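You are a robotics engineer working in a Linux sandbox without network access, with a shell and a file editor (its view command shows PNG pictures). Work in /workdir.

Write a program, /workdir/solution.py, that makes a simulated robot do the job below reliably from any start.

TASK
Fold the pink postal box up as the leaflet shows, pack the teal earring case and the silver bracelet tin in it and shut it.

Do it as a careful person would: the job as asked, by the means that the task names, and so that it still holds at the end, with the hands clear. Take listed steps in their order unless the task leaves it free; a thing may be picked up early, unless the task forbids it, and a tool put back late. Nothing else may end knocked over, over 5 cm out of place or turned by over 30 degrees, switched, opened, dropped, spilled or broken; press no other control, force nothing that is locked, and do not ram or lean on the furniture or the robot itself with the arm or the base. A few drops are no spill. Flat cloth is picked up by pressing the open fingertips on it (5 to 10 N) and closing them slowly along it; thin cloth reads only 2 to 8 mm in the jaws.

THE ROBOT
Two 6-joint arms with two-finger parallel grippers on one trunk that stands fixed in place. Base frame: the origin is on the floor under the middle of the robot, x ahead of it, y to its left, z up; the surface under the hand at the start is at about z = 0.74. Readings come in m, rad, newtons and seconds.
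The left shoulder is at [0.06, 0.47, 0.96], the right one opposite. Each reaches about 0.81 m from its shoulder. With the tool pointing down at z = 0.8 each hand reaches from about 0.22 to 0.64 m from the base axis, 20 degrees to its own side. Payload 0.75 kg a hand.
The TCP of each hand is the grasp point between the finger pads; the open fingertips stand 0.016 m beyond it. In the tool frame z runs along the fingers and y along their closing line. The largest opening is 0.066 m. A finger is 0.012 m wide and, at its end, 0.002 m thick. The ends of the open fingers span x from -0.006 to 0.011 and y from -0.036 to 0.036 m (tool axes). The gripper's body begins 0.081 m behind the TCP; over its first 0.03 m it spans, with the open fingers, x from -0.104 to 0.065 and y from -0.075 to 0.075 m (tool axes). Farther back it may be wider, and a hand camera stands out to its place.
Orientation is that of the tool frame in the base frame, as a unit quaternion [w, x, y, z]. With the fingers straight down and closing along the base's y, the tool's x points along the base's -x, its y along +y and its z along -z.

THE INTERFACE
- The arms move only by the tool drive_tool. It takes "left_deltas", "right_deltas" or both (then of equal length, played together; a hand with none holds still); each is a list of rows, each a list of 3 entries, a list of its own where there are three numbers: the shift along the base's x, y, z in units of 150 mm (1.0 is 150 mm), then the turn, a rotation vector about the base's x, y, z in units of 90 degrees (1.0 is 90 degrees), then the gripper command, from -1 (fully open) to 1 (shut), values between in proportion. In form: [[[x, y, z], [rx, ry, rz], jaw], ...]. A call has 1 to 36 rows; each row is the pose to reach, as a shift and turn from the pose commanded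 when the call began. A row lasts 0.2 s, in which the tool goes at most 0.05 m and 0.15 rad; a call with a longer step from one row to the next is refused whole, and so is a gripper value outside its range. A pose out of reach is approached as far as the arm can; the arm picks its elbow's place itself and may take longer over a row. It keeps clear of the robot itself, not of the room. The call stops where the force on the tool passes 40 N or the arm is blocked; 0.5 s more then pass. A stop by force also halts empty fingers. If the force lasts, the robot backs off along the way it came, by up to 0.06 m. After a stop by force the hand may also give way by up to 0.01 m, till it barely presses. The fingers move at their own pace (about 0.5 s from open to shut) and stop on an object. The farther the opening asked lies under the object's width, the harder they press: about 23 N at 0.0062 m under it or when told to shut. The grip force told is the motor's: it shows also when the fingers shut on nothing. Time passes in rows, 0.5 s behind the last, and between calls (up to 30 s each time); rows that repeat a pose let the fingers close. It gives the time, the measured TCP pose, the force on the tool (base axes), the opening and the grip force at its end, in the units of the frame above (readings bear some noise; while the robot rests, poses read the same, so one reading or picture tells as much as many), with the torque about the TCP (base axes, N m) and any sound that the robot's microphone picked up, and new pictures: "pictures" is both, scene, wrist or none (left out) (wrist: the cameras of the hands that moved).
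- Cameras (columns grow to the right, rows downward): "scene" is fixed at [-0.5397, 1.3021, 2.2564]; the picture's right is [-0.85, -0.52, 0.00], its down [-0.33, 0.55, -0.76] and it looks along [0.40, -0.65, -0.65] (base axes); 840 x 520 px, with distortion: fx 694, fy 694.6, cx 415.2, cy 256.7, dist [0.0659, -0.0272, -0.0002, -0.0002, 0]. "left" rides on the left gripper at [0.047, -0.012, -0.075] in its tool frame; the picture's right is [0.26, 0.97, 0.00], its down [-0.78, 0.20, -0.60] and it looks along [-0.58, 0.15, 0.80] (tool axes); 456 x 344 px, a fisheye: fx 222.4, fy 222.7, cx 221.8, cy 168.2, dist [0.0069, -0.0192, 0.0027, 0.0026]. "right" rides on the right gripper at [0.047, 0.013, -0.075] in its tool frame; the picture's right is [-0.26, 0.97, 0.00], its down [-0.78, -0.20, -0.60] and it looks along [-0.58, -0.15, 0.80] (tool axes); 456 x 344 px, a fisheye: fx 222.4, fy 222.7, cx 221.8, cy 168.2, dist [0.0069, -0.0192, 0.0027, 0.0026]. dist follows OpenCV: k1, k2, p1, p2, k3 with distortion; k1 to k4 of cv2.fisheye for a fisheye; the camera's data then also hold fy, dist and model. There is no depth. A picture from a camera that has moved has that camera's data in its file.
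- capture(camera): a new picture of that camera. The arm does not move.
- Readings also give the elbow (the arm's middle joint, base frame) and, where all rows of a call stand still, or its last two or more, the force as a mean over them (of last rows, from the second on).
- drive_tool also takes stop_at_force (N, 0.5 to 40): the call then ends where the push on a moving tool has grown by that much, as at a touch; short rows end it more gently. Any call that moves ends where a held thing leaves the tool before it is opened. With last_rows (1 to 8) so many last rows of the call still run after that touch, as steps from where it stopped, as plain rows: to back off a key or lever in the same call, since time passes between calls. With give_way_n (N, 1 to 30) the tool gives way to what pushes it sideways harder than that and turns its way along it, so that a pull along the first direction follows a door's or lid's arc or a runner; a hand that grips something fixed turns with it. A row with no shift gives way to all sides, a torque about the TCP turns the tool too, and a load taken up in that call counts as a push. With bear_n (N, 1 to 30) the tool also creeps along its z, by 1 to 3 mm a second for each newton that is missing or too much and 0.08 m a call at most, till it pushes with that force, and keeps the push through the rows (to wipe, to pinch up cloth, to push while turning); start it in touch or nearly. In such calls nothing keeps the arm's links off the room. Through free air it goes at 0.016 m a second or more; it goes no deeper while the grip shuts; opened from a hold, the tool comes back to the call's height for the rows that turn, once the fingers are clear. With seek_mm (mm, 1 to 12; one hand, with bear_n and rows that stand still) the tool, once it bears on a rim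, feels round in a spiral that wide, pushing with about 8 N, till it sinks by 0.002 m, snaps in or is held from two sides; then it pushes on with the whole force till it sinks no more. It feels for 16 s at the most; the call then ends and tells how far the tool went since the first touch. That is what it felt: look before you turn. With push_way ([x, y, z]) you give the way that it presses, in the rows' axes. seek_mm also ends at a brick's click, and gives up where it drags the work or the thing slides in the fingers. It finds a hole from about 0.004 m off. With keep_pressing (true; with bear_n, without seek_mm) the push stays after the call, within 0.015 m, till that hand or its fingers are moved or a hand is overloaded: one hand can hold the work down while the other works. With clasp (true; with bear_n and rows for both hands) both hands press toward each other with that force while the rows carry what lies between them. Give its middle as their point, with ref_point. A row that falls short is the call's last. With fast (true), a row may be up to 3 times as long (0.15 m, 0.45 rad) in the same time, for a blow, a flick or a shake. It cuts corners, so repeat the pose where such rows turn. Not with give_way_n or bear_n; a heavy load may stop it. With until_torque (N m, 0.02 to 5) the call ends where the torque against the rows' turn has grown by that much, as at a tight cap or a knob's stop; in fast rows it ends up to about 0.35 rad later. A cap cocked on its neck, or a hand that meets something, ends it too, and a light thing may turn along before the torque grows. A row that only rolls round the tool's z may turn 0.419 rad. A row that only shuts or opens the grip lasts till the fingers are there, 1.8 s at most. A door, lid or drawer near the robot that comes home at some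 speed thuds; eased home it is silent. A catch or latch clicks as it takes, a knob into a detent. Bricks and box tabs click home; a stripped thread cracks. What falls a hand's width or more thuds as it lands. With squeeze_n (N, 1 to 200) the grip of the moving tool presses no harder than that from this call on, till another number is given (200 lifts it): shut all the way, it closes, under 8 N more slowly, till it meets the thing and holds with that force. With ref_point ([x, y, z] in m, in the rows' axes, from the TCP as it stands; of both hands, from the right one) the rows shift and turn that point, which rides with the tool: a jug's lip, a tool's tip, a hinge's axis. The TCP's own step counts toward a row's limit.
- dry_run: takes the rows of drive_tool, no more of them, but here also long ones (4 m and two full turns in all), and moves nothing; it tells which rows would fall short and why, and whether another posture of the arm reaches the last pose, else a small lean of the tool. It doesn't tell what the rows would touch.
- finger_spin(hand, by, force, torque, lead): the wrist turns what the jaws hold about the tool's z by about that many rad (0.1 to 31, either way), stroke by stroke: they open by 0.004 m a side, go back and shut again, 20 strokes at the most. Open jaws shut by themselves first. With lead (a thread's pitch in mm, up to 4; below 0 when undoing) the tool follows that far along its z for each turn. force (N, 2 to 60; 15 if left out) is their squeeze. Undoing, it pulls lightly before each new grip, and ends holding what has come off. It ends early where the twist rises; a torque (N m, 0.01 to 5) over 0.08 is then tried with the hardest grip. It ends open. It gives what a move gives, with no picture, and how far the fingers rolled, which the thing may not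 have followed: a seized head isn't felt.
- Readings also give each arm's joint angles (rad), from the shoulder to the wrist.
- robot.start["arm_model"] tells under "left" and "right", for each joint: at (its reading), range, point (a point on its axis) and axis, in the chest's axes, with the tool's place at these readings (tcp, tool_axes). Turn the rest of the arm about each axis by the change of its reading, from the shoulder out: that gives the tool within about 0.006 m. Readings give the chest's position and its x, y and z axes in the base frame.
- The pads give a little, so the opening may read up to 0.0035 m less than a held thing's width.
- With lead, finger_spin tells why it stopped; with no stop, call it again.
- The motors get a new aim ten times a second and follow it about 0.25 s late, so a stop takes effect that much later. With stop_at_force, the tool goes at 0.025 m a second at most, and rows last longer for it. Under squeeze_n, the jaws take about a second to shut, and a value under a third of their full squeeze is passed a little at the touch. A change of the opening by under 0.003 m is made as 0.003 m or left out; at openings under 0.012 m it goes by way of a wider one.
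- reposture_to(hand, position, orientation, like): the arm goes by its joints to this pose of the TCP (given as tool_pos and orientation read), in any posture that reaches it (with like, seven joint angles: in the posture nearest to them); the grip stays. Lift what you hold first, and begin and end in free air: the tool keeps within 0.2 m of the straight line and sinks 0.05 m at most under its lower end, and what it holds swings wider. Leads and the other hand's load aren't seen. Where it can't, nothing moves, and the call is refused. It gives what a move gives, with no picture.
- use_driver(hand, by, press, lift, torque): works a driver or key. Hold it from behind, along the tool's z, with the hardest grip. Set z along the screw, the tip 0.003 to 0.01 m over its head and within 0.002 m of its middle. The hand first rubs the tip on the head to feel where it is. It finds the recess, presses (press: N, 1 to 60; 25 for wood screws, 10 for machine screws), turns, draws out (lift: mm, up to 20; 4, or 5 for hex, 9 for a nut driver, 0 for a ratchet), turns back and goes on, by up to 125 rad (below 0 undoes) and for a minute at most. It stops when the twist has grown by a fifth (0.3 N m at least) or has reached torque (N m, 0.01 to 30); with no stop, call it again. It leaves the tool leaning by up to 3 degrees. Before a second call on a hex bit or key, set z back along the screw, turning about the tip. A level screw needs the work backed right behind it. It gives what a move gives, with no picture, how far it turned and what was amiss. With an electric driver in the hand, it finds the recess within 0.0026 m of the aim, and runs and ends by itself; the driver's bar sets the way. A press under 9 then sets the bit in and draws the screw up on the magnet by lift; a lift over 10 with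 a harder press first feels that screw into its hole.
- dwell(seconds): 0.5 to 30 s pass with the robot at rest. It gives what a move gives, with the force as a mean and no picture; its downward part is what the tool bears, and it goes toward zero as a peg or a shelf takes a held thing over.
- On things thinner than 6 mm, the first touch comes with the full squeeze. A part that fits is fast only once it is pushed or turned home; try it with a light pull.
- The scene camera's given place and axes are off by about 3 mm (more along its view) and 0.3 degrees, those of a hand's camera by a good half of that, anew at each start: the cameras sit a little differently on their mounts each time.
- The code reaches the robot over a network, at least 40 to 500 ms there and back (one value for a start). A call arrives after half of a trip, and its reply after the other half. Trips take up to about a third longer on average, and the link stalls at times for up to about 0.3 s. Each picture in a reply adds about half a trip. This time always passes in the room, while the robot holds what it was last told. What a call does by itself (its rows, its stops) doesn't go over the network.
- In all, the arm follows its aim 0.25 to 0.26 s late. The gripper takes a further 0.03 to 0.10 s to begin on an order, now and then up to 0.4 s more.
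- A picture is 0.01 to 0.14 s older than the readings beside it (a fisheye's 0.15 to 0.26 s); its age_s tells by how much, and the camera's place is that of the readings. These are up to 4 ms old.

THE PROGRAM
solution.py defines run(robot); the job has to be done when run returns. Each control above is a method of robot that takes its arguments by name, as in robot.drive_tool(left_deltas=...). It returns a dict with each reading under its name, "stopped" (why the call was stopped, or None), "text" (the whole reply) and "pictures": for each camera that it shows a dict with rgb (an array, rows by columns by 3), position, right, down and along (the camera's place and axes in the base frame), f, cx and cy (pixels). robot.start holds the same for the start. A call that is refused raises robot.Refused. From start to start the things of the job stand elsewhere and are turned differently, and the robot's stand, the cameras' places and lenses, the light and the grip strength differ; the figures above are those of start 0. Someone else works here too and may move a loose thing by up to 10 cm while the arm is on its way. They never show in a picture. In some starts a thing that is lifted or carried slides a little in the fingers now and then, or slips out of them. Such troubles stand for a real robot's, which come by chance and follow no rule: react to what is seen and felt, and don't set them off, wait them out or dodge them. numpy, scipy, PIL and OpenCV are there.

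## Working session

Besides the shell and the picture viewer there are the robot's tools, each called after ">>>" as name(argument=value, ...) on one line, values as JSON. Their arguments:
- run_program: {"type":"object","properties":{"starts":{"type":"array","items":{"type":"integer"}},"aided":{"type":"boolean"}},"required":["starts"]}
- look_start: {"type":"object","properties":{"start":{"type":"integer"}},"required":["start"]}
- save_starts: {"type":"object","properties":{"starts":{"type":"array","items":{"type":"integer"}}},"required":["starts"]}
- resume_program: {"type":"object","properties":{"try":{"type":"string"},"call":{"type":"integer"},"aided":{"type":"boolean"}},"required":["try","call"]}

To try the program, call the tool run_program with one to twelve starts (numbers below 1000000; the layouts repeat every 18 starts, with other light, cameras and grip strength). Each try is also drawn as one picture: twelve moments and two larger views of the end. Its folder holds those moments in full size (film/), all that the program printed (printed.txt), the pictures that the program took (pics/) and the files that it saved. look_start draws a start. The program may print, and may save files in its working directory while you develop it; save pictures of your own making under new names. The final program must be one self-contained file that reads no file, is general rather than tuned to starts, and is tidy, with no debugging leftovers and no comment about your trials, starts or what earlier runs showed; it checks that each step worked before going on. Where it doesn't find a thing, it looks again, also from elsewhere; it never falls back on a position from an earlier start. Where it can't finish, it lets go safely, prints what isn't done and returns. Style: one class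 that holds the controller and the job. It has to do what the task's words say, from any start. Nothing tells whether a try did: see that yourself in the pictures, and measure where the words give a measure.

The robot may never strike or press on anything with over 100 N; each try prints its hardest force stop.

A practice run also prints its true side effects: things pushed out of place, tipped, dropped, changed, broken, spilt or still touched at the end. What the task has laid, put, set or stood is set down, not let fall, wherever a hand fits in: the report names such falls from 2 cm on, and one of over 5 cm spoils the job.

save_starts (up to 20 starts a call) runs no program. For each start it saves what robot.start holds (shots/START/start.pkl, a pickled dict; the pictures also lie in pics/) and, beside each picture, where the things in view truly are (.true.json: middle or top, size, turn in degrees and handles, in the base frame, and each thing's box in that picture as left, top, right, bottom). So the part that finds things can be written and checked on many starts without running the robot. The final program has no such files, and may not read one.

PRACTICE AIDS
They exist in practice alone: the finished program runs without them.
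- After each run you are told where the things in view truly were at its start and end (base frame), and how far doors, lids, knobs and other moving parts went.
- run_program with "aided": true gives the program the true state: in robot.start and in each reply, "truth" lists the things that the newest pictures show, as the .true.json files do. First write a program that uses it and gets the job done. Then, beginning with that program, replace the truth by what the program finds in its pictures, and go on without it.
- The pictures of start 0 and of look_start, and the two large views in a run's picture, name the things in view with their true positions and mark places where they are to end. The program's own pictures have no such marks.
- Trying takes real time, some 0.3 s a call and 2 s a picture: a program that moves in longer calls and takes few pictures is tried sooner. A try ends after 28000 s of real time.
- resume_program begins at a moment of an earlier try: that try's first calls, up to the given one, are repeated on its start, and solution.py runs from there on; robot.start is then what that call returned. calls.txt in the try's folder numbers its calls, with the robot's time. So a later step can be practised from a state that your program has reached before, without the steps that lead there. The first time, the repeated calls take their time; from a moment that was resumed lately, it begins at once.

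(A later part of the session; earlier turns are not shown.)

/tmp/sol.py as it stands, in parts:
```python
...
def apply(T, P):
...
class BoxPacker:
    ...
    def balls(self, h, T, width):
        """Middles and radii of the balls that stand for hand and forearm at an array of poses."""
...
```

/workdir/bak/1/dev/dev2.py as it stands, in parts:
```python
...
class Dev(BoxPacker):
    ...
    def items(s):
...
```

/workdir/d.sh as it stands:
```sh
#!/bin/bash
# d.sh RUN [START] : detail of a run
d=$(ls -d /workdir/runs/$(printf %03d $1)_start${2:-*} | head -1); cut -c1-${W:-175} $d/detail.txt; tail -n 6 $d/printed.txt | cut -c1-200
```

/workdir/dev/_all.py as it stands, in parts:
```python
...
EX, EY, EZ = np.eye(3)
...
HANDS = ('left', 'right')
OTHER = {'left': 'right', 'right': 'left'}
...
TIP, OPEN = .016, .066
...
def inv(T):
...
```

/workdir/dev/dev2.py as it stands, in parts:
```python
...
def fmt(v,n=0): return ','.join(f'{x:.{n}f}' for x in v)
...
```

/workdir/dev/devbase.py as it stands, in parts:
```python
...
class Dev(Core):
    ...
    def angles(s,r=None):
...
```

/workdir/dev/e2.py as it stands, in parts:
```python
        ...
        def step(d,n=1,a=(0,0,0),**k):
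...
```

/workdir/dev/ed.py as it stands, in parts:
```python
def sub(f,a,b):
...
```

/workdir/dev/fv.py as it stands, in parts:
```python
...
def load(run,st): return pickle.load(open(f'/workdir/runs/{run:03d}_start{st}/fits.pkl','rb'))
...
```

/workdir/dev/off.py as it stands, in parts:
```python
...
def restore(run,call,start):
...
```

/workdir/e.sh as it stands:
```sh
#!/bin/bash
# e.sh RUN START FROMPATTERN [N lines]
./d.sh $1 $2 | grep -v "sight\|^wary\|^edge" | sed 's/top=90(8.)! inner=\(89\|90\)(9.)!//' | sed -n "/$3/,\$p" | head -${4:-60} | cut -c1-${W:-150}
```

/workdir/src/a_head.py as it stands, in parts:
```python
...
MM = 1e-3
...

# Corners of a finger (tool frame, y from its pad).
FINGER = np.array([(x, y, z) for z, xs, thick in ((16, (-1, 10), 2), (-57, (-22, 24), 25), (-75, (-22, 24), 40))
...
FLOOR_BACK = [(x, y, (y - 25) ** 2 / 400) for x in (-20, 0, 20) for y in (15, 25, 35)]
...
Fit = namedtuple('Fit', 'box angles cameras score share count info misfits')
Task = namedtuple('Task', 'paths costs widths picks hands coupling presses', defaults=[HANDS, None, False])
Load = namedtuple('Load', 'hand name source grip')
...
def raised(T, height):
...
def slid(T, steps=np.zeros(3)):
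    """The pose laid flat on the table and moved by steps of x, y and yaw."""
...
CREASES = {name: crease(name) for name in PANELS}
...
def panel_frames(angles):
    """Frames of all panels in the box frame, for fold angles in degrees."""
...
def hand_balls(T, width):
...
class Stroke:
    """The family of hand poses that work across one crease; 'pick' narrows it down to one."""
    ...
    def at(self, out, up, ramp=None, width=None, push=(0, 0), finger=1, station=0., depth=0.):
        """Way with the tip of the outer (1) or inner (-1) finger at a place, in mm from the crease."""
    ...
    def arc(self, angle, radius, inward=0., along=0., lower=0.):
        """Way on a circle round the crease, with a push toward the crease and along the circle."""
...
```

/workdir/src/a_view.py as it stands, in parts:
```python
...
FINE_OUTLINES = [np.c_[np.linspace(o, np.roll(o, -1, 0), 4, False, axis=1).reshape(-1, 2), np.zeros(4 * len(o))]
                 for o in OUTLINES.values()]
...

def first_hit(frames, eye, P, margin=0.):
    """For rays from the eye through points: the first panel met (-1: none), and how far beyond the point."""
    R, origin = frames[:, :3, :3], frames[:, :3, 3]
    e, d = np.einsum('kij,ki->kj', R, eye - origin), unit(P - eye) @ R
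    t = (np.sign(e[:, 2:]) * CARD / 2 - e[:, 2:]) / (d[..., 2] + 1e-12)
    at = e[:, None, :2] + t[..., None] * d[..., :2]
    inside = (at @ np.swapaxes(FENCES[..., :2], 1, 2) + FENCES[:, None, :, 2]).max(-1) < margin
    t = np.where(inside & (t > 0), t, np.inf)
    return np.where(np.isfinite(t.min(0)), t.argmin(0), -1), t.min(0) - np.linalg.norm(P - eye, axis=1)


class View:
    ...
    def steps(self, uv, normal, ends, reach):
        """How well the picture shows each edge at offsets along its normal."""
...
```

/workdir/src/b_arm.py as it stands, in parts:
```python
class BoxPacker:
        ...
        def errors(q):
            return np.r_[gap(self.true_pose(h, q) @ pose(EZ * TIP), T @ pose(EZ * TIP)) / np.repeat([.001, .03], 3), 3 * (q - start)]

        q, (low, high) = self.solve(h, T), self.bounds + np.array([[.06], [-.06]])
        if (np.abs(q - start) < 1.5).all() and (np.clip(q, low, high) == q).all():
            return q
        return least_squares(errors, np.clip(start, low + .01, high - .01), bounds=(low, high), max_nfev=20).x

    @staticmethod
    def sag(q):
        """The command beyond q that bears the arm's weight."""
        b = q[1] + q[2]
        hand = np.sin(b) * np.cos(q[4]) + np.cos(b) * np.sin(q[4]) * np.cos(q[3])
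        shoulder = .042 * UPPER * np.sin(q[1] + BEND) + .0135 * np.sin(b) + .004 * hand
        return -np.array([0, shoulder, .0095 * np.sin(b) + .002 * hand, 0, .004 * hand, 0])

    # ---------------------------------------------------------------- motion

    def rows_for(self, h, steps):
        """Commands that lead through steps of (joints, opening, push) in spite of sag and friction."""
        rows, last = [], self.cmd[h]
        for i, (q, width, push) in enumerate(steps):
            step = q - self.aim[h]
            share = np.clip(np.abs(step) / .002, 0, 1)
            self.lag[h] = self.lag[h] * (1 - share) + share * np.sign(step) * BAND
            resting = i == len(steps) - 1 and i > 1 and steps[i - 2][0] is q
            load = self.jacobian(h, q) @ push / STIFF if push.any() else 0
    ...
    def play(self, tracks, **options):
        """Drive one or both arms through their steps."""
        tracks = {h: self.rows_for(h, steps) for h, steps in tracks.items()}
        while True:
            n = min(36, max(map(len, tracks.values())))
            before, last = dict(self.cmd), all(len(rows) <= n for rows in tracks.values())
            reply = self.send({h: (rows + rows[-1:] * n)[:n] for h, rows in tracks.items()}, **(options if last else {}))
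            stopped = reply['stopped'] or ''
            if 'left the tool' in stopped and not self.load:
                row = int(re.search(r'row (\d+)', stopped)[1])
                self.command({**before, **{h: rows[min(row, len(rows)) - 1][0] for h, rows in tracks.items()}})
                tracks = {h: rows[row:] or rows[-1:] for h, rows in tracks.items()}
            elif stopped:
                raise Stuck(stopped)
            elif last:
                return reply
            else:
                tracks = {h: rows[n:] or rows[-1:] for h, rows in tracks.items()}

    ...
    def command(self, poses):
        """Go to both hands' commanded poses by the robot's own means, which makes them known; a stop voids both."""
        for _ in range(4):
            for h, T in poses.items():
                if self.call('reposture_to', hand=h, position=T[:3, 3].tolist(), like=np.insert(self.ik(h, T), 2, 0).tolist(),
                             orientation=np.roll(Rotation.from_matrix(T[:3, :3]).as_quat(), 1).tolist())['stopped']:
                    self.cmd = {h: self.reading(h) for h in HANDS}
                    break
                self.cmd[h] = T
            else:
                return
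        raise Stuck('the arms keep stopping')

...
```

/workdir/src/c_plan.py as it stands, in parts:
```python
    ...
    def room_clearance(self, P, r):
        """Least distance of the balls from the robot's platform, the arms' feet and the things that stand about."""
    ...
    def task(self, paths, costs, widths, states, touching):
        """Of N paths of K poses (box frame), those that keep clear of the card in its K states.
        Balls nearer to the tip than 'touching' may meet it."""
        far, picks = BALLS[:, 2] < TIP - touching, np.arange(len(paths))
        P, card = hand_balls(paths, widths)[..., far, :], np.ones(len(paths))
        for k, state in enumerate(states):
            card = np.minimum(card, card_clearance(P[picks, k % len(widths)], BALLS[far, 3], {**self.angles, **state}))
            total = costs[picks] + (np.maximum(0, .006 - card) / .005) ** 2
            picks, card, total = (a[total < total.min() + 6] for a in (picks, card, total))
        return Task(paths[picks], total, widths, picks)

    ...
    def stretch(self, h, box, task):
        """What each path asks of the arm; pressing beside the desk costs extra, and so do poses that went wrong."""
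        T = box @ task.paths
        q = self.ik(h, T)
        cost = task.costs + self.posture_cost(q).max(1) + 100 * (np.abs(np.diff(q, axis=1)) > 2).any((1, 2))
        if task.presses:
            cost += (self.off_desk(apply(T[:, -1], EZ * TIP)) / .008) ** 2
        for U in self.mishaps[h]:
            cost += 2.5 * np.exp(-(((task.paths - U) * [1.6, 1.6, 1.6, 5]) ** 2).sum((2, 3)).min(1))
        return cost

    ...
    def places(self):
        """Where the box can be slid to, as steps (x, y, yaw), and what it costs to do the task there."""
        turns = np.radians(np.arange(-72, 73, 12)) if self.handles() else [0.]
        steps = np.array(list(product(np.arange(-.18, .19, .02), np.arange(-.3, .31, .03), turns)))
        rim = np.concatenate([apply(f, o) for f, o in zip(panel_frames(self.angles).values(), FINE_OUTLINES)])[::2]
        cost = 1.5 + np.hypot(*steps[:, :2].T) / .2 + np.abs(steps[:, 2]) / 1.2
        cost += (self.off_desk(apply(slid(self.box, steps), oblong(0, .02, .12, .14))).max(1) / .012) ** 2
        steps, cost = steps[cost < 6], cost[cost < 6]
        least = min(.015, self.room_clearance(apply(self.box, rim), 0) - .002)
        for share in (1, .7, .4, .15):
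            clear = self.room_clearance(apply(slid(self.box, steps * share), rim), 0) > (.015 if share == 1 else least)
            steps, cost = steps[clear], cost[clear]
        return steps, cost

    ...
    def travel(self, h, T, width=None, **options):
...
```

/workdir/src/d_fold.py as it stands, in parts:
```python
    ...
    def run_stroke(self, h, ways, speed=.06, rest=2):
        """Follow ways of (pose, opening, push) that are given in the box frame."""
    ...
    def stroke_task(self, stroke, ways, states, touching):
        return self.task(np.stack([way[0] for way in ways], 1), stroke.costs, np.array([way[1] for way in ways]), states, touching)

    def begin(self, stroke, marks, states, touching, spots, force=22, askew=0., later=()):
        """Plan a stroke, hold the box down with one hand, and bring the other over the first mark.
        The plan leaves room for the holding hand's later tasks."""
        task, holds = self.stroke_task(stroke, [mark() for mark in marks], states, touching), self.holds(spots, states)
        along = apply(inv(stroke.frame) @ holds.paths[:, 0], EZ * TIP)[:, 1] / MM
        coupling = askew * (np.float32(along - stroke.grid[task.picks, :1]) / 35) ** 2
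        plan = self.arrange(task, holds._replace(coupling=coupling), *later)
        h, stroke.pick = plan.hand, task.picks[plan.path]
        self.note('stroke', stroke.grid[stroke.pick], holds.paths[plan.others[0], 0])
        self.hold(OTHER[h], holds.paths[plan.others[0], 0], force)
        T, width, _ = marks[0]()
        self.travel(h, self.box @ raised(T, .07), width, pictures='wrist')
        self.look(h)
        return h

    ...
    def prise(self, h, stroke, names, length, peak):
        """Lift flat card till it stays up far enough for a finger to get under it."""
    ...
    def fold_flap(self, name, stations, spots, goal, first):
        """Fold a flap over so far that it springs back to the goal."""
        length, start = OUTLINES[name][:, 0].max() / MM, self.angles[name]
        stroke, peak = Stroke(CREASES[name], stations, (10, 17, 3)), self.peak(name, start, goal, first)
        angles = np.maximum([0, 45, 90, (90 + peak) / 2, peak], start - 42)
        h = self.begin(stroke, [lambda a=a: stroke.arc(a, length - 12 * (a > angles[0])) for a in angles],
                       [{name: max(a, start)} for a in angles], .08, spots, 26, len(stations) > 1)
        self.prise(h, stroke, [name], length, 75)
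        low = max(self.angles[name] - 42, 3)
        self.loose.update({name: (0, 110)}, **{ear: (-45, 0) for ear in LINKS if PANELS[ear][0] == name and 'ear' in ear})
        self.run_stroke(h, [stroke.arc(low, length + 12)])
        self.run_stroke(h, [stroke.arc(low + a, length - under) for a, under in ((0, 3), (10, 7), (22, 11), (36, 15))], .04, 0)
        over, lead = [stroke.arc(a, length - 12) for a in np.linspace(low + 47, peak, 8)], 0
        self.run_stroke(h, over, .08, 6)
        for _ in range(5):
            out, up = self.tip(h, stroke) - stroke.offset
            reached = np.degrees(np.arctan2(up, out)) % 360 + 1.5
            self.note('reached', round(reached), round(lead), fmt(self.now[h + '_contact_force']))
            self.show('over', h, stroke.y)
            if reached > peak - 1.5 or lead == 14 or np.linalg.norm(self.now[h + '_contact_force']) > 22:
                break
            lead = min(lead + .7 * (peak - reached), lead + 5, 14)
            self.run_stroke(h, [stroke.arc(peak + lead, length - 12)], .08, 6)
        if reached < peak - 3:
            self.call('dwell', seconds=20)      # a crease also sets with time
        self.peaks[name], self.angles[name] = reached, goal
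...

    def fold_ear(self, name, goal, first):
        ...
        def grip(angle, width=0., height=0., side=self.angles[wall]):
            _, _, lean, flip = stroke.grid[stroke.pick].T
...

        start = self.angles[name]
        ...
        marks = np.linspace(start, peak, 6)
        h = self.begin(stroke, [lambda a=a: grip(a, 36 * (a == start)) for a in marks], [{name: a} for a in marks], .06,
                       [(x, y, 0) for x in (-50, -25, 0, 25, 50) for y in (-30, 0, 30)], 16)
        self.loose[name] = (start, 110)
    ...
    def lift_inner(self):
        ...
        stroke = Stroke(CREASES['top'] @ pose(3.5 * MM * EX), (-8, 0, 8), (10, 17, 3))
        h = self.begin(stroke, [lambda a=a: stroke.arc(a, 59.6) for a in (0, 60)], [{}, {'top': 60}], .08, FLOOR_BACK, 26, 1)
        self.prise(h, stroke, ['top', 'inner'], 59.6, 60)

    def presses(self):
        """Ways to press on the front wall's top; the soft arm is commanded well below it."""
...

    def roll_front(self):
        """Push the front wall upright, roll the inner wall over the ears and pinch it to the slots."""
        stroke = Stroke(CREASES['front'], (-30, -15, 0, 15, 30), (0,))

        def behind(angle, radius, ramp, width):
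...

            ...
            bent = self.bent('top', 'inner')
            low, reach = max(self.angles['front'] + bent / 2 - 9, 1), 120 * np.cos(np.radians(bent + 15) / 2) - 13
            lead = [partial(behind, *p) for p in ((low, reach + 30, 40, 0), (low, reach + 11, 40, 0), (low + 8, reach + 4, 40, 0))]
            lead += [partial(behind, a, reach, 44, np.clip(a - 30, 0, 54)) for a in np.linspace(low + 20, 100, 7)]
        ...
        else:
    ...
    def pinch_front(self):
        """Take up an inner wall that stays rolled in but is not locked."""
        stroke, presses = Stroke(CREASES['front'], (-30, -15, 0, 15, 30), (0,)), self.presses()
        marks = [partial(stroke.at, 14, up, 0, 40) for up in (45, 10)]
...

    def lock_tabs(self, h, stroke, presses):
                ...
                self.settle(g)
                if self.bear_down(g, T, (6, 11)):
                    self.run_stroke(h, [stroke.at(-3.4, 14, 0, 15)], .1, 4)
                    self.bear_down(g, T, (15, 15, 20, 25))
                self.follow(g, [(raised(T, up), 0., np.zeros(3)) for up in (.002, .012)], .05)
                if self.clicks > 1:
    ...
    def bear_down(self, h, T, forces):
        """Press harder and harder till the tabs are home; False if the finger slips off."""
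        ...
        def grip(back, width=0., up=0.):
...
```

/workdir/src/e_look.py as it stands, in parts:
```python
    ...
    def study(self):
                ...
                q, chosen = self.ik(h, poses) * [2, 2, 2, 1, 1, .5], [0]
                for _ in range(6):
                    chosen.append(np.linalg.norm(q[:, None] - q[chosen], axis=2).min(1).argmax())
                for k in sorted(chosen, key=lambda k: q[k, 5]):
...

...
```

```bash
cd /workdir && python3 dev/fo.py 89 28 r 228-232 243-245; ./d.sh 89 19 | grep -v "sight\|^wary" | sed -n '/== raising a side/,/== turning an ear/p' | grep -v "look\|stroke" | cut -c1-120; ./e.sh 89 25 "== locking" 36 | grep -v "look"
```

```text
228 dri tip 23,37,84 z 0.4,-0.7,-0.6 w 0 F -2,-2,-1 Fo -1,-0,2 
229 dri tip 24,36,15 z 0.4,-0.7,-0.6 w 0 F 0,1,1 Fo -1,-0,2 
230 dri tip 23,37,13 z 0.4,-0.7,-0.6 w 0 F -5,-5,2 Fo -0,-1,1 
231 dri tip 22,33,11 z 0.4,-0.7,-0.6 w 0 F -2,-3,-1 Fo -1,-1,-0 STOP
232 rep tip 22,33,12 z 0.4,-0.7,-0.6 w 0 F -2,-2,-0 Fo -1,-0,-1 
243 dri tip 22,30,90 z 0.4,-0.7,-0.6 w 0 F 2,2,-0 Fo 0,0,1 
244 dri tip 22,29,19 z 0.4,-0.7,-0.6 w 0 F -3,-2,-1 Fo 0,-0,0 
245 dri tip 15,29,11 z 0.4,-0.7,-0.6 w 0 F -5,-5,22 Fo -0,0,1 
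== raising a side #26 t=138 real=69
plan left 1.9 at 0.43,0.06,198
edge #38 [-0.5  0.6] 9
reached #44 136 0 3,1,2
reached #45 138 5 3,1,3
reached #46 139 10 -3,5,5
reached #47 139 14 -2,5,6
  inspect #54  sh 0.96 n 415 err -3,-1,0,0.4 s-=83(83) eF-=-2(-1) eB-=-1(-1)
== raising a side #54 t=241 real=124
plan left 1.7 at 0.43,0.06,201
reached #61 135 0 1,1,2
reached #62 137 5 4,0,3
reached #63 138 10 -2,5,6
reached #64 139 14 1,2,6
  inspect #71  sh 0.94 n 321 err -3,-2,0,0.4 s-=84(84) eF-=-4(-4) eB-=-3(-3)
== raising a side #71 t=304 real=157
plan left 1.9 at 0.43,0.06,201
reached #80 138 0 -0,2,2
reached #81 137 5 -0,3,3
reached #82 140 10 -2,3,7
reached #83 142 14 3,1,7
  inspect #90  sh 0.80 n 264 err 1,-2,0,0.0 s-=83(84) eF-=-6(-5) eB-=-5(-5)
== raising a side #90 t=376 real=195
plan left 2.7 at 0.42,0.06,201
reached #99 136 0 4,-1,4
reached #100 138 5 2,2,4
reached #101 139 10 -1,4,5
reached #102 140 14 1,2,7
  inspect #109  sh 0.94 n 395 err -2,-1,0,0.3 s-=85(85) eF-=-8(-8) eB-=-8(-8)
== raising a side #109 t=449 real=231
plan left 2.7 at 0.43,0.06,201
edge #118 [-1.2  1.7] 9
edge #126 [-2.3  0.5] 12
reached #132 139 0 -5,2,4
reached #133 143 5 -5,3,7
reached #134 147 10 -10,8,9
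reached #135 150 14 -6,3,10
  inspect #142  sh 0.92 n 393 err -1,-1,0,0.3 s+=89(90) eF+=-22(-22) eB+=-20(-22)
== turning an ear in #142 t=559 real=295
== locking the inner wall #218 t=702 real=420
plan left 2.6 at 0.38,0.06,178
  stroke -15,0,-30,1 hold 0,24 z 0.1,-0.7,-0.7
  stroke 0 hold 61,-54 z -0.2,-0.3,-0.9
  inspect #286  sh 0.71 n 467 err -4,-2,0,0.2 front=91(90) top=88(70)! inner=88(107)!
== locking the inner wall #286 t=828 real=513
plan left 3.2 at 0.38,0.06,174
  stroke 30,0,45,1 hold -6,8 z 0.1,-0.6,-0.8
  stroke 3 hold -49,-56 z -0.1,-0.6,-0.8
  route #330 cost 10.0
  inspect #333  sh 0.88 n 513 err -3,0,0,-0.3 front=88(90) top=90(74)! inner=90(105)!
== locking the inner wall #333 t=930 real=585
plan left 3.0 at 0.39,0.05,183
  stroke -15,0,-30,1 hold 12,15 z -0.6,0.0,-0.8
  stroke 0 hold 61,-54 z -0.2,-0.3,-0.9
   >> 355 heard: click, click
  inspect #363  sh 0.72 n 445 err -5,-1,0,-0.1 
== raising a wing #363 t=996 real=625
plan right 0.5 at 0.39,0.04,182
  stroke -20,10,-15,1 hold 50,141 z 0.1,0.6,-0.8
reached #380 166 0 -1,-2,-0
  inspect #387  sh 0.89 n 341 err -4,-1,0,0.0  w-=95(94)
== raising a wing #387 t=1061 real=665
slide #387 left 0.0 by -0.02,0.03,36
```

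```bash
cd /workdir && sed -n 1,60p dev/viz.py | head -70; cat dev/off.py; cat dev/jt.py
```

```text
# usage: viz.py run views call call ...   views: letters of x (Y-Z), y (X-Z), z (top), p (oblique)
from dev2 import *
import util
def finger(s,w):
    sec=[(16,-1,10,2),(0,-3,12,5),(-20,-14,21,13),(-57,-28,31,25),(-75,-28,31,25)]
    return [np.array([(x,s*(w/2+y),z) for z,a,b,t in sec[i:i+2] for x in(a,b) for y in(0,t)])*MM for i in range(len(sec)-1)]
def draw(e,view,size=(420,300),sc=1.15,c=(0,30,55)):
    _,_,r,d=e; im=np.full((size[1],size[0],3),255,np.uint8); B=inv(d['tpose'])
    V={'x':np.array([[0,1,0],[0,0,1],[1,0,0.]]),'y':np.array([[1,0,0],[0,0,1],[0,-1,0.]]),'z':np.array([[0,1,0],[-1,0,0],[0,0,1.]])}
    V['p']=turn(EX,35)@V['x']@turn(EZ,30)
    V=V[view]; c=np.array(c)*MM
    def uv(P): Q=(P-c)@V.T; return np.c_[size[0]/2+Q[:,0]*1000*sc,size[1]/2-Q[:,1]*1000*sc],Q[:,2].mean()
    polys=[]
    for n,F in panel_frames(d['tang']).items():
        O=OUTLINES[n]; P=np.vstack([apply(F,np.c_[O,np.full(len(O),z)]) for z in(-CARD/2,CARD/2)])
        polys.append((*uv(P),(255,150,170) if 'ear' not in n and 'wing' not in n else (250,200,90)))
    for h,col in(('left',(60,90,220)),('right',(40,170,60))):
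        T=B@d['tool'][h]; w=r.get(h+'_grip_width',0.066)*1000 if h+'_grip_width' in r else d.get('w',{}).get(h,.066)*1000
        for s in(1,-1):
            for P in finger(s,w): polys.append((*uv(apply(T,P)),col))
        polys.append((*uv(apply(T,np.array(list(product((-38,30),(-75,75),(-81,-111))))*MM)),col))
    for u,z,col in sorted(polys,key=lambda p:p[1]):
        H=cv2.convexHull(np.int32(u*16)); o=im.copy(); cv2.fillConvexPoly(o,H,col,cv2.LINE_AA,4); im=cv2.addWeighted(o,.45,im,.55,0)
        cv2.polylines(im,[H],True,tuple(int(x*.5) for x in col),1,cv2.LINE_AA,4)
    cv2.putText(im,f"{d['n']} {view}",(4,14),0,.5,(0,0,0),1,cv2.LINE_AA)
    return im
if __name__=='__main__':
    log,_=util.load(glob.glob('/workdir/runs/%03d_start%s'%(int(sys.argv[1].split(',')[0]),(sys.argv[1]+',*').split(',')[1]))[0]); views=sys.argv[2]
    w={}
    for e in log[1:]:
        for h in HANDS:
            if h+'_grip_width' in e[2]: w[h]=e[2][h+'_grip_width']
        e[3]['w']=dict(w)
    E={e[3]['n']:e for e in log[1:]}; calls=[int(a) for a in sys.argv[3:] if ',' not in a]
    kw={}
    for a in sys.argv[3:]:
        if ',' in a: v=[float(x) for x in a.split(',')]; kw=dict(c=v[:3],sc=v[3])
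    util.sheet('viz',[draw(E[n],v,**kw) for n in calls for v in views],cols=3 if len(views)!=2 else 4 if len(calls)>3 else 2)
from dev2 import *
def restore(run,call,start):
    class R: start={'t':1}
    os.chdir('/tmp'); s=Dev(R); s.back(run,call,start); s.out=sys.stdout; return s
# jt.py run start hand calls... : joints read and joints of the command
from off import *
run,st,h=int(sys.argv[1]),int(sys.argv[2]),sys.argv[3]
sts=pickle.load(open(f'/workdir/runs/{run:03d}_start{st}/states.pkl','rb')); s=restore(run,min(k for k in sts if k!='lens'),st)
log,_=pickle.load(open(f'/workdir/runs/{run:03d}_start{st}/log.pkl','rb'))
for a in sys.argv[4:]:
  a=[int(x) for x in a.split('-')]
  for e in log[1:]:
    if a[0]<=e[3]['n']<=a[-1] and h+'_joint angles' in e[2]:
        print(e[3]['n'],e[0][:5],'read',np.array(e[2][h+'_joint angles'])[JOINTS].round(2),'cmd',s.ik(h,e[3]['cmd'][h]).round(2),np.round(e[2][h+'_tool_pos'],3),'SHORT'*('short by' in e[2]['text']))
```

```bash
cd /workdir && python3 dev/fo.py 89 25 l 240-246 | cut -c1-70; python3 dev/fo.py 89 25 r 246-277 | cut -c1-70; echo; python3 dev/fo.py 89 25 l 345-348| cut -c1-70;  python3 dev/fo.py 89 25 r 349-356| cut -c1-70; ./d.sh 89 25 | grep "look #2[4-9]\|look #3[0-5]"
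```

```text
240 dri tip -17,-53,54 z 0.5,0.5,-0.7 w 25 F 3,-2,10 Fo -1,-3,20 
241 dri tip -17,-53,48 z 0.5,0.5,-0.7 w 25 F 5,-4,13 Fo -2,-2,20 
242 dri tip -17,-49,42 z 0.5,0.3,-0.8 w 27 F 8,-7,10 Fo -0,-2,20 
243 dri tip -16,-49,17 z 0.5,0.0,-0.9 w 26 F 9,-7,6 Fo -1,-1,21 
244 dri tip -15,-57,21 z 0.5,0.0,-0.9 w 8 F 12,-9,-4 Fo -0,-1,21 
245 dri tip -15,-57,20 z 0.5,0.0,-0.9 w 8 F 1,-2,1 Fo -0,-3,20 
246 dri tip -15,-57,20 z 0.5,0.0,-0.9 w 8 F 1,-2,1 Fo -0,-0,-5 
246 dri tip 1,26,83 z 0.1,-0.7,-0.7 w 0 F -0,-0,-5 Fo 1,-2,1 
247 dri tip 63,-54,124 z -0.2,-0.3,-0.9 w 0 F 1,5,1 Fo 1,-1,1 
248 dri tip 61,-55,72 z -0.2,-0.3,-0.9 w 0 F 1,2,-0 Fo 0,-2,0 
249 dri tip 63,-54,68 z -0.2,-0.3,-0.9 w 0 F 2,6,0 Fo 0,-2,1 
250 dri tip 61,-55,71 z -0.2,-0.3,-0.9 w 0 F -0,-1,-0 Fo -3,1,1 
251 dri tip 62,-54,62 z -0.2,-0.3,-0.9 w 0 F 1,3,6 Fo -2,1,1 
252 dri tip 61,-54,62 z -0.2,-0.3,-0.9 w 0 F -1,-3,10 Fo -2,0,1 
253 dri tip 61,-54,62 z -0.2,-0.3,-0.9 w 0 F 1,3,9 Fo 6,-5,1 
254 dri tip 61,-53,62 z -0.2,-0.3,-0.9 w 0 F -1,0,13 Fo 6,-4,0 
255 dri tip 61,-53,62 z -0.2,-0.3,-0.9 w 0 F -4,-10,13 Fo 6,-4,1 
256 dri tip 62,-52,63 z -0.2,-0.3,-0.9 w 0 F -1,1,15 Fo 5,-5,0 
257 dri tip 62,-51,62 z -0.2,-0.3,-0.9 w 0 F -2,-2,20 Fo 7,-5,0 
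258 dri tip 61,-55,73 z -0.2,-0.3,-0.9 w 0 F -2,-4,-1 Fo 6,-5,1 
259 dri tip 62,-53,69 z -0.2,-0.3,-0.9 w 0 F -4,-9,-1 Fo 5,-4,0 
260 dri tip 62,-50,68 z -0.2,-0.3,-0.9 w 0 F 1,-1,-1 Fo 5,-3,1 
261 dri tip 61,-52,73 z -0.2,-0.3,-0.9 w 0 F 3,10,-0 Fo 5,-3,-0 
262 dri tip 61,-50,62 z -0.2,-0.3,-0.9 w 0 F 3,7,5 Fo 3,-4,1 
263 dri tip 61,-50,62 z -0.2,-0.3,-0.9 w 0 F 4,8,9 Fo 5,-3,0 
264 dri tip 61,-49,62 z -0.2,-0.3,-0.9 w 0 F 3,9,9 Fo -4,2,0 
265 dri tip 61,-49,62 z -0.2,-0.3,-0.9 w 0 F 0,2,12 Fo -4,2,-0 
266 dri tip 61,-50,62 z -0.2,-0.3,-0.9 w 0 F -2,-4,13 Fo -3,1,-1 
267 dri tip 64,-39,42 z -0.2,-0.3,-1.0 w 0 F -1,-1,-0 Fo -3,2,-1 
268 dri tip 59,-53,75 z -0.2,-0.3,-0.9 w 0 F -1,-2,-1 Fo -3,1,-1 
269 dri tip 59,-57,74 z -0.2,-0.3,-0.9 w 0 F 2,8,0 Fo -3,2,0 
270 dri tip 61,-56,68 z -0.2,-0.3,-0.9 w 0 F 3,7,-0 Fo -4,1,-0 
271 dri tip 61,-58,70 z -0.2,-0.3,-0.9 w 0 F -3,-10,-1 Fo -2,1,0 
272 dri tip 62,-55,63 z -0.2,-0.3,-0.9 w 0 F 4,12,6 Fo -1,0,-1 
273 dri tip 62,-55,63 z -0.2,-0.3,-0.9 w 0 F 0,1,12 Fo -1,0,0 
274 dri tip 62,-55,63 z -0.2,-0.3,-0.9 w 0 F 1,1,11 Fo -5,3,-1 
275 dri tip 62,-54,62 z -0.2,-0.3,-0.9 w 0 F -2,-4,14 Fo -2,1,-1 
276 dri tip 62,-54,62 z -0.2,-0.3,-0.9 w 0 F 1,4,12 Fo -2,1,-1 
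277 dri tip 62,-54,62 z -0.2,-0.3,-0.9 w 0 F 1,5,18 Fo -3,2,-1 

345 dri tip -17,-59,14 z 0.5,0.0,-0.9 w 9 F 0,-0,-0 Fo -2,-1,1 
346 dri tip -17,-59,14 z 0.5,0.0,-0.9 w 9 F 1,-0,0 Fo -4,-8,-2 
347 dri tip -17,-59,14 z 0.5,0.0,-0.9 w 9 F 0,0,-1 Fo -4,-8,-3 
348 dri tip -17,-59,14 z 0.5,0.0,-0.9 w 9 F 0,-1,-1 Fo 0,2,4 
349 dri tip 67,-43,43 z -0.2,-0.3,-0.9 w 0 F -0,0,-0 Fo 0,-1,-0 
350 dri tip 61,-54,74 z -0.2,-0.3,-0.9 w 0 F -4,-8,-2 Fo -0,0,-1 
351 dri tip 62,-53,72 z -0.2,-0.3,-0.9 w 0 F -3,-6,-0 Fo -1,-0,0 
352 dri tip 63,-50,68 z -0.2,-0.3,-0.9 w 0 F 4,7,-1 Fo 0,-1,0 
353 dri tip 60,-56,74 z -0.2,-0.3,-0.9 w 0 F -3,-7,-1 Fo -0,0,-0 
354 dri tip 62,-51,61 z -0.2,-0.3,-0.9 w 0 F -0,-0,5 Fo -1,0,0 
355 dri tip 64,-46,53 z -0.2,-0.3,-0.9 w 0 F -0,-2,2 Fo 0,1,-0 
356 dri tip 60,-54,75 z -0.2,-0.3,-0.9 w 0 F -1,-2,-3 Fo -0,-0,-1 
  look #26 l sh 0.83 n 43 err -5,-3,0,-0.4 
  look #35 r sh 0.86 n 71 err -5,-3,1,0.3 
  look #247 r sh 0.88 n 71 err -4,-2,-0,-0.5 
  look #288 r sh 0.61 n 135 err -4,-2,1,0.3 
  look #291 l sh 0.97 n 69 err -4,-4,-0,-0.3 
  look #296 r sh 0.94 n 90 err -6,-2,-0,-0.4 
  look #334 r sh 0.82 n 161 err -5,-0,1,0.2 
  look #339 l sh 0.96 n 32 err -5,-0,-0,0.1 
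  look #344 r sh 0.90 n 56 err -2,-0,0,-0.4 
```

```bash
cd /workdir && cat > dev/ck.py <<'EOF'
import sys; sys.path.insert(0,'/workdir/dev')
from dev2 import *
for f in sorted(sum([glob.glob(f'/workdir/runs/{int(r):03d}_start*/log.pkl') for r in sys.argv[1:]],[])):
    log,_=pickle.load(open(f,'rb')); L=[e for e in log[1:] if 'left_tool_pos' in e[2] and e[0]!='capture']
    k=[i for i,e in enumerate(L) if 'heard: click' in e[2]['text']]
    if not k: continue
    out=[]
    for name,_,r,e in L[k[0]-4:k[-1]+1]:
        B=e['box']; tips={h:apply(inv(B)@e['tool'][h],EZ*TIP)*1e3 for h in HANDS}; g=max(HANDS,key=lambda h:tips[h][2]); h=OTHER[g]
        out.append(f"({fmt(tips[g][1:])} F{(B[:3,:3].T@r[g+'_contact_force'])[2]:.0f} w{r[h+'_grip_width']*1e3:.0f}){'*'*r['text'].count('click')}")
    print(f[14:25],'x',round(tips[g][0]),'pinch',fmt(tips[h]),*out)
EOF
python3 dev/ck.py 85 87 89
```

```text
085_start20 x 40 pinch -32,-55,15 (-56,73 F1 w8) (-55,72 F1 w8) (-56,71 F13 w8) (-56,70 F15 w8) (-55,69 F14 w15)**
085_start21 x -63 pinch 20,-54,24 (-57,78 F0 w8) (-57,71 F-1 w8) (-58,64 F5 w8) (-58,64 F11 w8) (-58,63 F10 w15)**
085_start24 x 57 pinch -31,-54,18 (-57,76 F-0 w8) (-54,70 F-0 w8) (-53,63 F4 w8) (-52,63 F9 w8) (-52,62 F9 w16)**
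085_start31 x 40 pinch -17,-56,16 (-59,68 F-2 w9) (-61,75 F-1 w9) (-60,66 F5 w9) (-58,64 F9 w9) (-56,62 F8 w15)**
087_start20 x 55 pinch -32,-53,16 (-60,73 F-1 w8) (-58,70 F-0 w8) (-58,68 F9 w8) (-58,68 F11 w8) (-56,66 F11 w16)**
087_start23 x 59 pinch -34,-54,17 (-53,75 F0 w9) (-52,72 F-1 w9) (-50,65 F4 w9) (-51,64 F9 w9) (-51,64 F11 w15)**
087_start29 x 40 pinch -15,-54,18 (-60,72 F-0 w8) (-61,73 F-1 w8) (-61,66 F4 w8) (-61,65 F8 w8) (-60,64 F9 w16)**
087_start31 x 58 pinch -31,-53,18 (-63,126 F-0 w9) (-62,73 F-1 w9) (-61,63 F4 w9) (-61,63 F9 w9) (-59,62 F9 w15)**
089_start19 x 57 pinch -32,-55,18 (-60,125 F-1 w8) (-59,73 F-0 w8) (-60,64 F7 w8) (-58,64 F9 w8) (-58,63 F9 w16)**
089_start22 x 61 pinch -14,-54,16 (-57,70 F-0 w9) (-55,66 F-1 w9) (-55,63 F6 w9) (-54,62 F10 w9) (-53,62 F9 w15)**
089_start24 x 42 pinch -29,-56,16 (-54,124 F-1 w9) (-55,71 F-1 w9) (-54,70 F-1 w9) (-52,61 F4 w9) (-51,61 F9 w9)**
089_start25 x 64 pinch -17,-59,15 (-53,72 F-0 w9) (-50,68 F-1 w9) (-56,74 F-1 w9) (-51,61 F5 w9) (-46,53 F2 w9)**
089_start28 x 61 pinch -33,-58,22 (-55,71 F-0 w9) (-53,68 F-2 w9) (-54,71 F-0 w9) (-54,65 F8 w9) (-53,65 F9 w9)**
```

```bash
cd /workdir/dev && python3 viz.py 89,28 xyz 230 245 20,70,40,1.6 && python3 - <<'EOF'
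from off import *
s=restore(89,102,24) if 0 else None
s=restore(89,92,24)
log,_=pickle.load(open('/workdir/runs/089_start24/log.pkl','rb'))
for e in log[1:]:
    if e[3]['n'] in (107,108):
        r=e[2]
        for h in HANDS: print(e[3]['n'],h,np.round(r[h+'_tool_pos'],3),'elbow',np.round(r[h+'_elbow'],3),np.array(r[h+'_joint angles'])[JOINTS].round(2),'cmd',e[3]['cmd'][h][:3,3].round(3),s.ik(h,e[3]['cmd'][h]).round(2))
        for key in('tool','cmd'):
            (A,ra),(B,rb)=(s.balls(h,e[3][key][h],r[h+'_grip_width']) for h in HANDS)
            D=np.linalg.norm(A[:,None]-B,axis=2)-ra[:,None]-rb; i,j=np.unravel_index(D.argmin(),D.shape); print(key,D.min().round(3),i,j,len(A))
EOF
```

```text
107 left [0.433 0.032 0.756] elbow [0.25  0.262 1.079] [0.83 0.97 1.03 0.11 1.03 1.32] cmd [0.428 0.038 0.747] [0.83 0.98 1.04 0.11 1.04 1.33]
107 right [ 0.427 -0.086  0.836] elbow [ 0.306 -0.32   1.063] [ 0.55  1.03  0.85  0.75  1.65 -0.44] cmd [ 0.43  -0.083  0.849] [ 0.55  1.01  0.85  0.76  1.65 -0.44]
tool 0.053 23 3 37
cmd 0.056 23 1 37
108 left [0.433 0.032 0.756] elbow [0.25  0.262 1.079] [0.83 0.97 1.03 0.12 1.03 1.32] cmd [0.428 0.038 0.747] [0.83 0.98 1.04 0.11 1.04 1.33]
108 right [0.239 0.011 0.889] elbow [ 0.146 -0.231  1.131] [ 1.23  0.78  0.94 -0.03  1.61  0.71] cmd [0.248 0.033 0.878] [ 1.22  0.87  0.8  -0.03  1.61  0.71]
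tool 0.015 35 29 37
cmd -0.015 35 29 37
```

View /workdir/pics/viz.png

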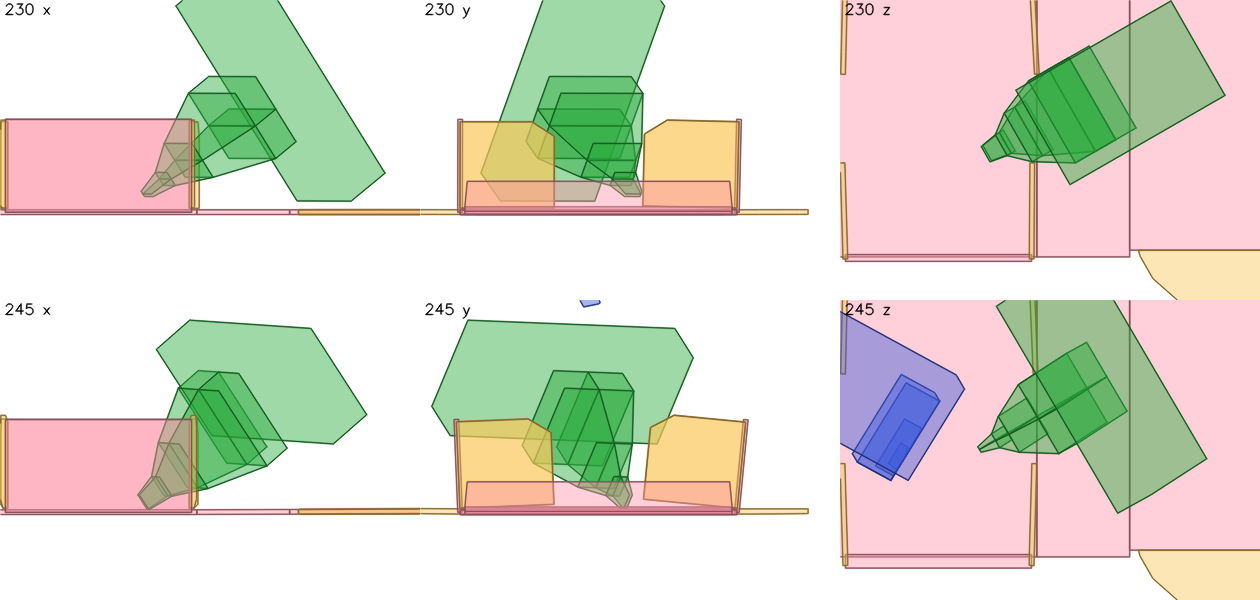

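```bash
cd /workdir && cat > /tmp/x.py <<'EOF'
from ed import sub
sub('a_head.py','''# Corners of a finger''','''RAIL = np.array([(x, y, -81) for x in (-38, 30) for y in (-75, 75)]) * MM      # corners of the fingers' rail

# Corners of a finger''')
sub('a_head.py',"""'paths costs widths picks hands coupling presses', defaults=[HANDS, None, False])""","""'paths costs widths picks hands coupling presses sweep', defaults=[HANDS, None, False, ()])""")
sub('c_plan.py','''        P, card = hand_balls(paths, widths)[..., far, :], np.ones(len(paths))
''','''        P, card = hand_balls(paths, widths)[..., far, :], np.ones(len(paths))
        costs = costs + (np.maximum(0, .02 - apply(paths, RAIL)[..., 2].min((1, 2))) / .005) ** 2
''')
sub('c_plan.py','''        """What each path asks of the arm; pressing beside the desk costs extra, and so do poses that went wrong."""''',
'''        """What each path asks of the arm. Pressing beside the desk costs extra, so does card that would
        swing into something, and so do poses that went wrong."""''')
sub('c_plan.py','''        for U in self.mishaps[h]:''','''        if len(task.sweep):
            cost += (max(0, .004 - self.room_clearance(apply(box, task.sweep), 0)) / .005) ** 2
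        for U in self.mishaps[h]:''')
sub('d_fold.py','''        return self.task(np.stack([way[0] for way in ways], 1), stroke.costs, np.array([way[1] for way in ways]), states, touching)
''','''        rim = np.unique(np.concatenate([outline_points({**self.angles, **state}) for state in states]).round(3), axis=0)
        task = self.task(np.stack([way[0] for way in ways], 1), stroke.costs, np.array([way[1] for way in ways]), states, touching)
        return task._replace(sweep=rim[rim[:, 2] > .012])
''')
sub('d_fold.py','''        task, holds = self.stroke_task(stroke, [mark() for mark in marks], states, touching), self.holds(spots, states)
''','''        def above():
            T, *rest = marks[0]()
            return raised(T, .07), *rest

        task = self.stroke_task(stroke, [mark() for mark in [above, *marks]], states[:1] + states, touching)
        holds = self.holds(spots, states)
''')
sub('d_fold.py','''        T, width, _ = marks[0]()
        self.travel(h, self.box @ raised(T, .07), width, pictures='wrist')
''','''        T, width, _ = above()
        self.travel(h, self.box @ T, width, pictures='wrist')
''')
sub('a_view.py','''def first_hit(''','''def outline_points(angles):
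    return np.concatenate([apply(f, o) for f, o in zip(panel_frames(angles).values(), FINE_OUTLINES)])[::2]


def first_hit(''')
sub('c_plan.py','''        rim = np.concatenate([apply(f, o) for f, o in zip(panel_frames(self.angles).values(), FINE_OUTLINES)])[::2]
''','''        rim = outline_points(self.angles)
''')
# more lead on soft postures
sub('d_fold.py','''        for _ in range(5):
            out, up''','''        for _ in range(6):
            out, up''')
sub('d_fold.py','lead == 14 or','lead == 30 or')
sub('d_fold.py','min(lead + .7 * (peak - reached), lead + 5, 14)','min(lead + .9 * (peak - reached), lead + 8, 30)')
# ear: the way out
sub('d_fold.py','''        h = self.begin(stroke, [lambda a=a: grip(a, 36 * (a == start)) for a in marks], [{name: a} for a in marks], .06,
                       [(x, y, 0) for x in (-50, -25, 0, 25, 50) for y in (-30, 0, 30)], 16)''',
'''        h = self.begin(stroke, [lambda a=a: grip(a, 36 * (a == start)) for a in marks] + [lambda: grip(goal, 20, 60)],
                       [{name: a} for a in [*marks, goal]], .06, [(x, y, 0) for x in (-50, -25, 0, 25, 50) for y in (-30, 0, 30)], 16)''')
# roll
sub('d_fold.py','''[lambda a=a: stroke.arc(a, 59.6) for a in (0, 60)], [{}, {'top': 60}], .08, FLOOR_BACK, 26, 1)
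        self.prise(h, stroke, ['top', 'inner'], 59.6, 60)''','''[lambda a=a: stroke.arc(a, 59.6) for a in (0, 66)], [{}, {'top': 66}], .08, FLOOR_BACK, 26, 1)
        self.prise(h, stroke, ['top', 'inner'], 59.6, 66)''')
sub('d_fold.py','''    def roll_front(self):
        """Push the front wall upright, roll the inner wall over the ears and pinch it to the slots."""
        stroke = Stroke(CREASES['front'], (-30, -15, 0, 15, 30), (0,))
''','''    @staticmethod
    def front_stroke():
        """Poses across the front wall in which a leaning finger's flank stays between the side walls."""
        stroke = Stroke(CREASES['front'], (-30, -15, 0, 15, 30), (0,), (-30, -20, -10, 0, 10, 20, 30))
        stroke.costs += (np.maximum(0, np.abs(stroke.grid[:, 0] + 1.85 * stroke.grid[:, 2]) - 76) / 6) ** 2
        return stroke

    def roll_front(self):
        """Push the front wall upright, roll the inner wall over the ears and pinch it to the slots."""
        stroke = self.front_stroke()
''')
sub('d_fold.py',"stroke, presses = Stroke(CREASES['front'], (-30, -15, 0, 15, 30), (0,)), self.presses()","stroke, presses = self.front_stroke(), self.presses()")
sub('d_fold.py','max(self.angles[\'front\'] + bent / 2 - 9, 1)','max(self.angles[\'front\'] + bent / 2 - 9, 2)')
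sub('d_fold.py','((low, reach + 30, 40, 0), (low, reach + 11, 40, 0), (low + 8, reach + 4, 40, 0))','((low, reach + 30, 37, 0), (low + 1, reach + 11, 37, 0), (low + 8, reach + 4, 39, 0))')
sub('d_fold.py','''                if self.bear_down(g, T, (6, 11)):
                    self.run_stroke(h, [stroke.at(-3.4, 14, 0, 15)], .1, 4)
                    self.bear_down(g, T, (15, 15, 20, 25))
''','''                for forces in ((6, 11), (15,), (20,)):
                    if self.bear_down(g, T, forces) and self.clicks < 2:      # sweep the tabs across the slots
                        self.run_stroke(h, [stroke.at(-3.4, 14, 0, 15 * (self.width[h] < .01))], .1, 4)
                self.bear_down(g, T, (15, 25))
''')
sub('b_arm.py','''                self.command({**before, **{h: rows[min(row, len(rows)) - 1][0] for h, rows in tracks.items()}})
''','''                self.command({**{h: T for h, T in before.items() if h not in tracks},
                              **{h: rows[min(row, len(rows)) - 1][0] for h, rows in tracks.items()}})
''')
sub('b_arm.py','''        for _ in range(4):
            for h, T in poses.items():''','''        for _ in range(6):
            for h, T in poses.items():''')
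EOF
PYTHONPATH=dev python3 /tmp/x.py && cat > dev/pl.py <<'EOF'
# pl.py run,start,call,step ... : plan a step offline (slides are assumed to work)
from off import *
class Done(Exception): pass
for a in sys.argv[1:]:
    run,st,call,k=map(int,a.split(',')); s=restore(run,call,st); s.mishaps={h:[] for h in HANDS}; t=time.time()
    def slide(step,s=s): print('  slide',fmt(step[:2],2),round(np.degrees(step[2])),end=';'); s.box=slid(s.box,step)
    def stop(*a,**k): raise Done
    s.slide=slide; s.hold=s.travel=s.park=stop; s.p=lambda *a:print(*a,end=' ')
    print(a,end=' ')
    try: list(s.steps())[k][2]()
    except Done: pass
    except Stuck as e: print('STUCK',e,end='')
    print(f'[{time.time()-t:.0f}s]')
EOF
cd dev; python3 pl.py 89,30,45,1 89,30,220,7 89,28,214,7 89,24,92,2 89,24,246,7 89,25,218,7 87,31,45,1 2>&1 | cut -c1-220; grep "^==" ../runs/089_start22/detail.txt | awk '{printf "%s ",$(NF-2)}'
```

```text
89,30,45,1   slide 0.08,-0.09 -72;plan left 3.3 at 0.39,0.07,177   stroke -40,3,-45,1 hold -29,-8 z 0.1,-0.6,-0.8 [13s]
89,30,220,7   slide -0.00,-0.06 24;plan left 6.3 at 0.37,-0.01,180   stroke -15,0,-20,1 hold -1,19 z -0.1,-0.8,-0.6 [15s]
89,28,214,7   slide -0.04,0.03 12;plan left 4.0 at 0.35,0.11,179   stroke -30,0,-20,1 hold 1,28 z 0.1,-0.7,-0.7 [9s]
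89,24,92,2   slide 0.12,-0.06 -12;plan left 0.9 at 0.48,0.07,139   stroke 0,0,16,1 hold -25,29 z 0.3,-0.5,-0.8 [4s]
89,24,246,7   slide 0.06,0.03 0;plan left 2.5 at 0.35,0.08,193   stroke -30,0,-20,1 hold 1,28 z 0.1,-0.7,-0.7 [6s]
89,25,218,7 plan left 2.6 at 0.38,0.06,178   stroke -30,0,-20,1 hold 0,24 z 0.1,-0.7,-0.7 [1s]
87,31,45,1   slide 0.04,0.06 -24;  slide 0.02,-0.09 -60;plan left 2.0 at 0.37,0.10,146   stroke 0,10,-45,1 hold -57,31 z -0.1,-0.4,-0.9 [8s]
#24 #53 #96 #128 #150 #193 #225 #246 #302 #334 #371 #398 #429 #451 #473 
```

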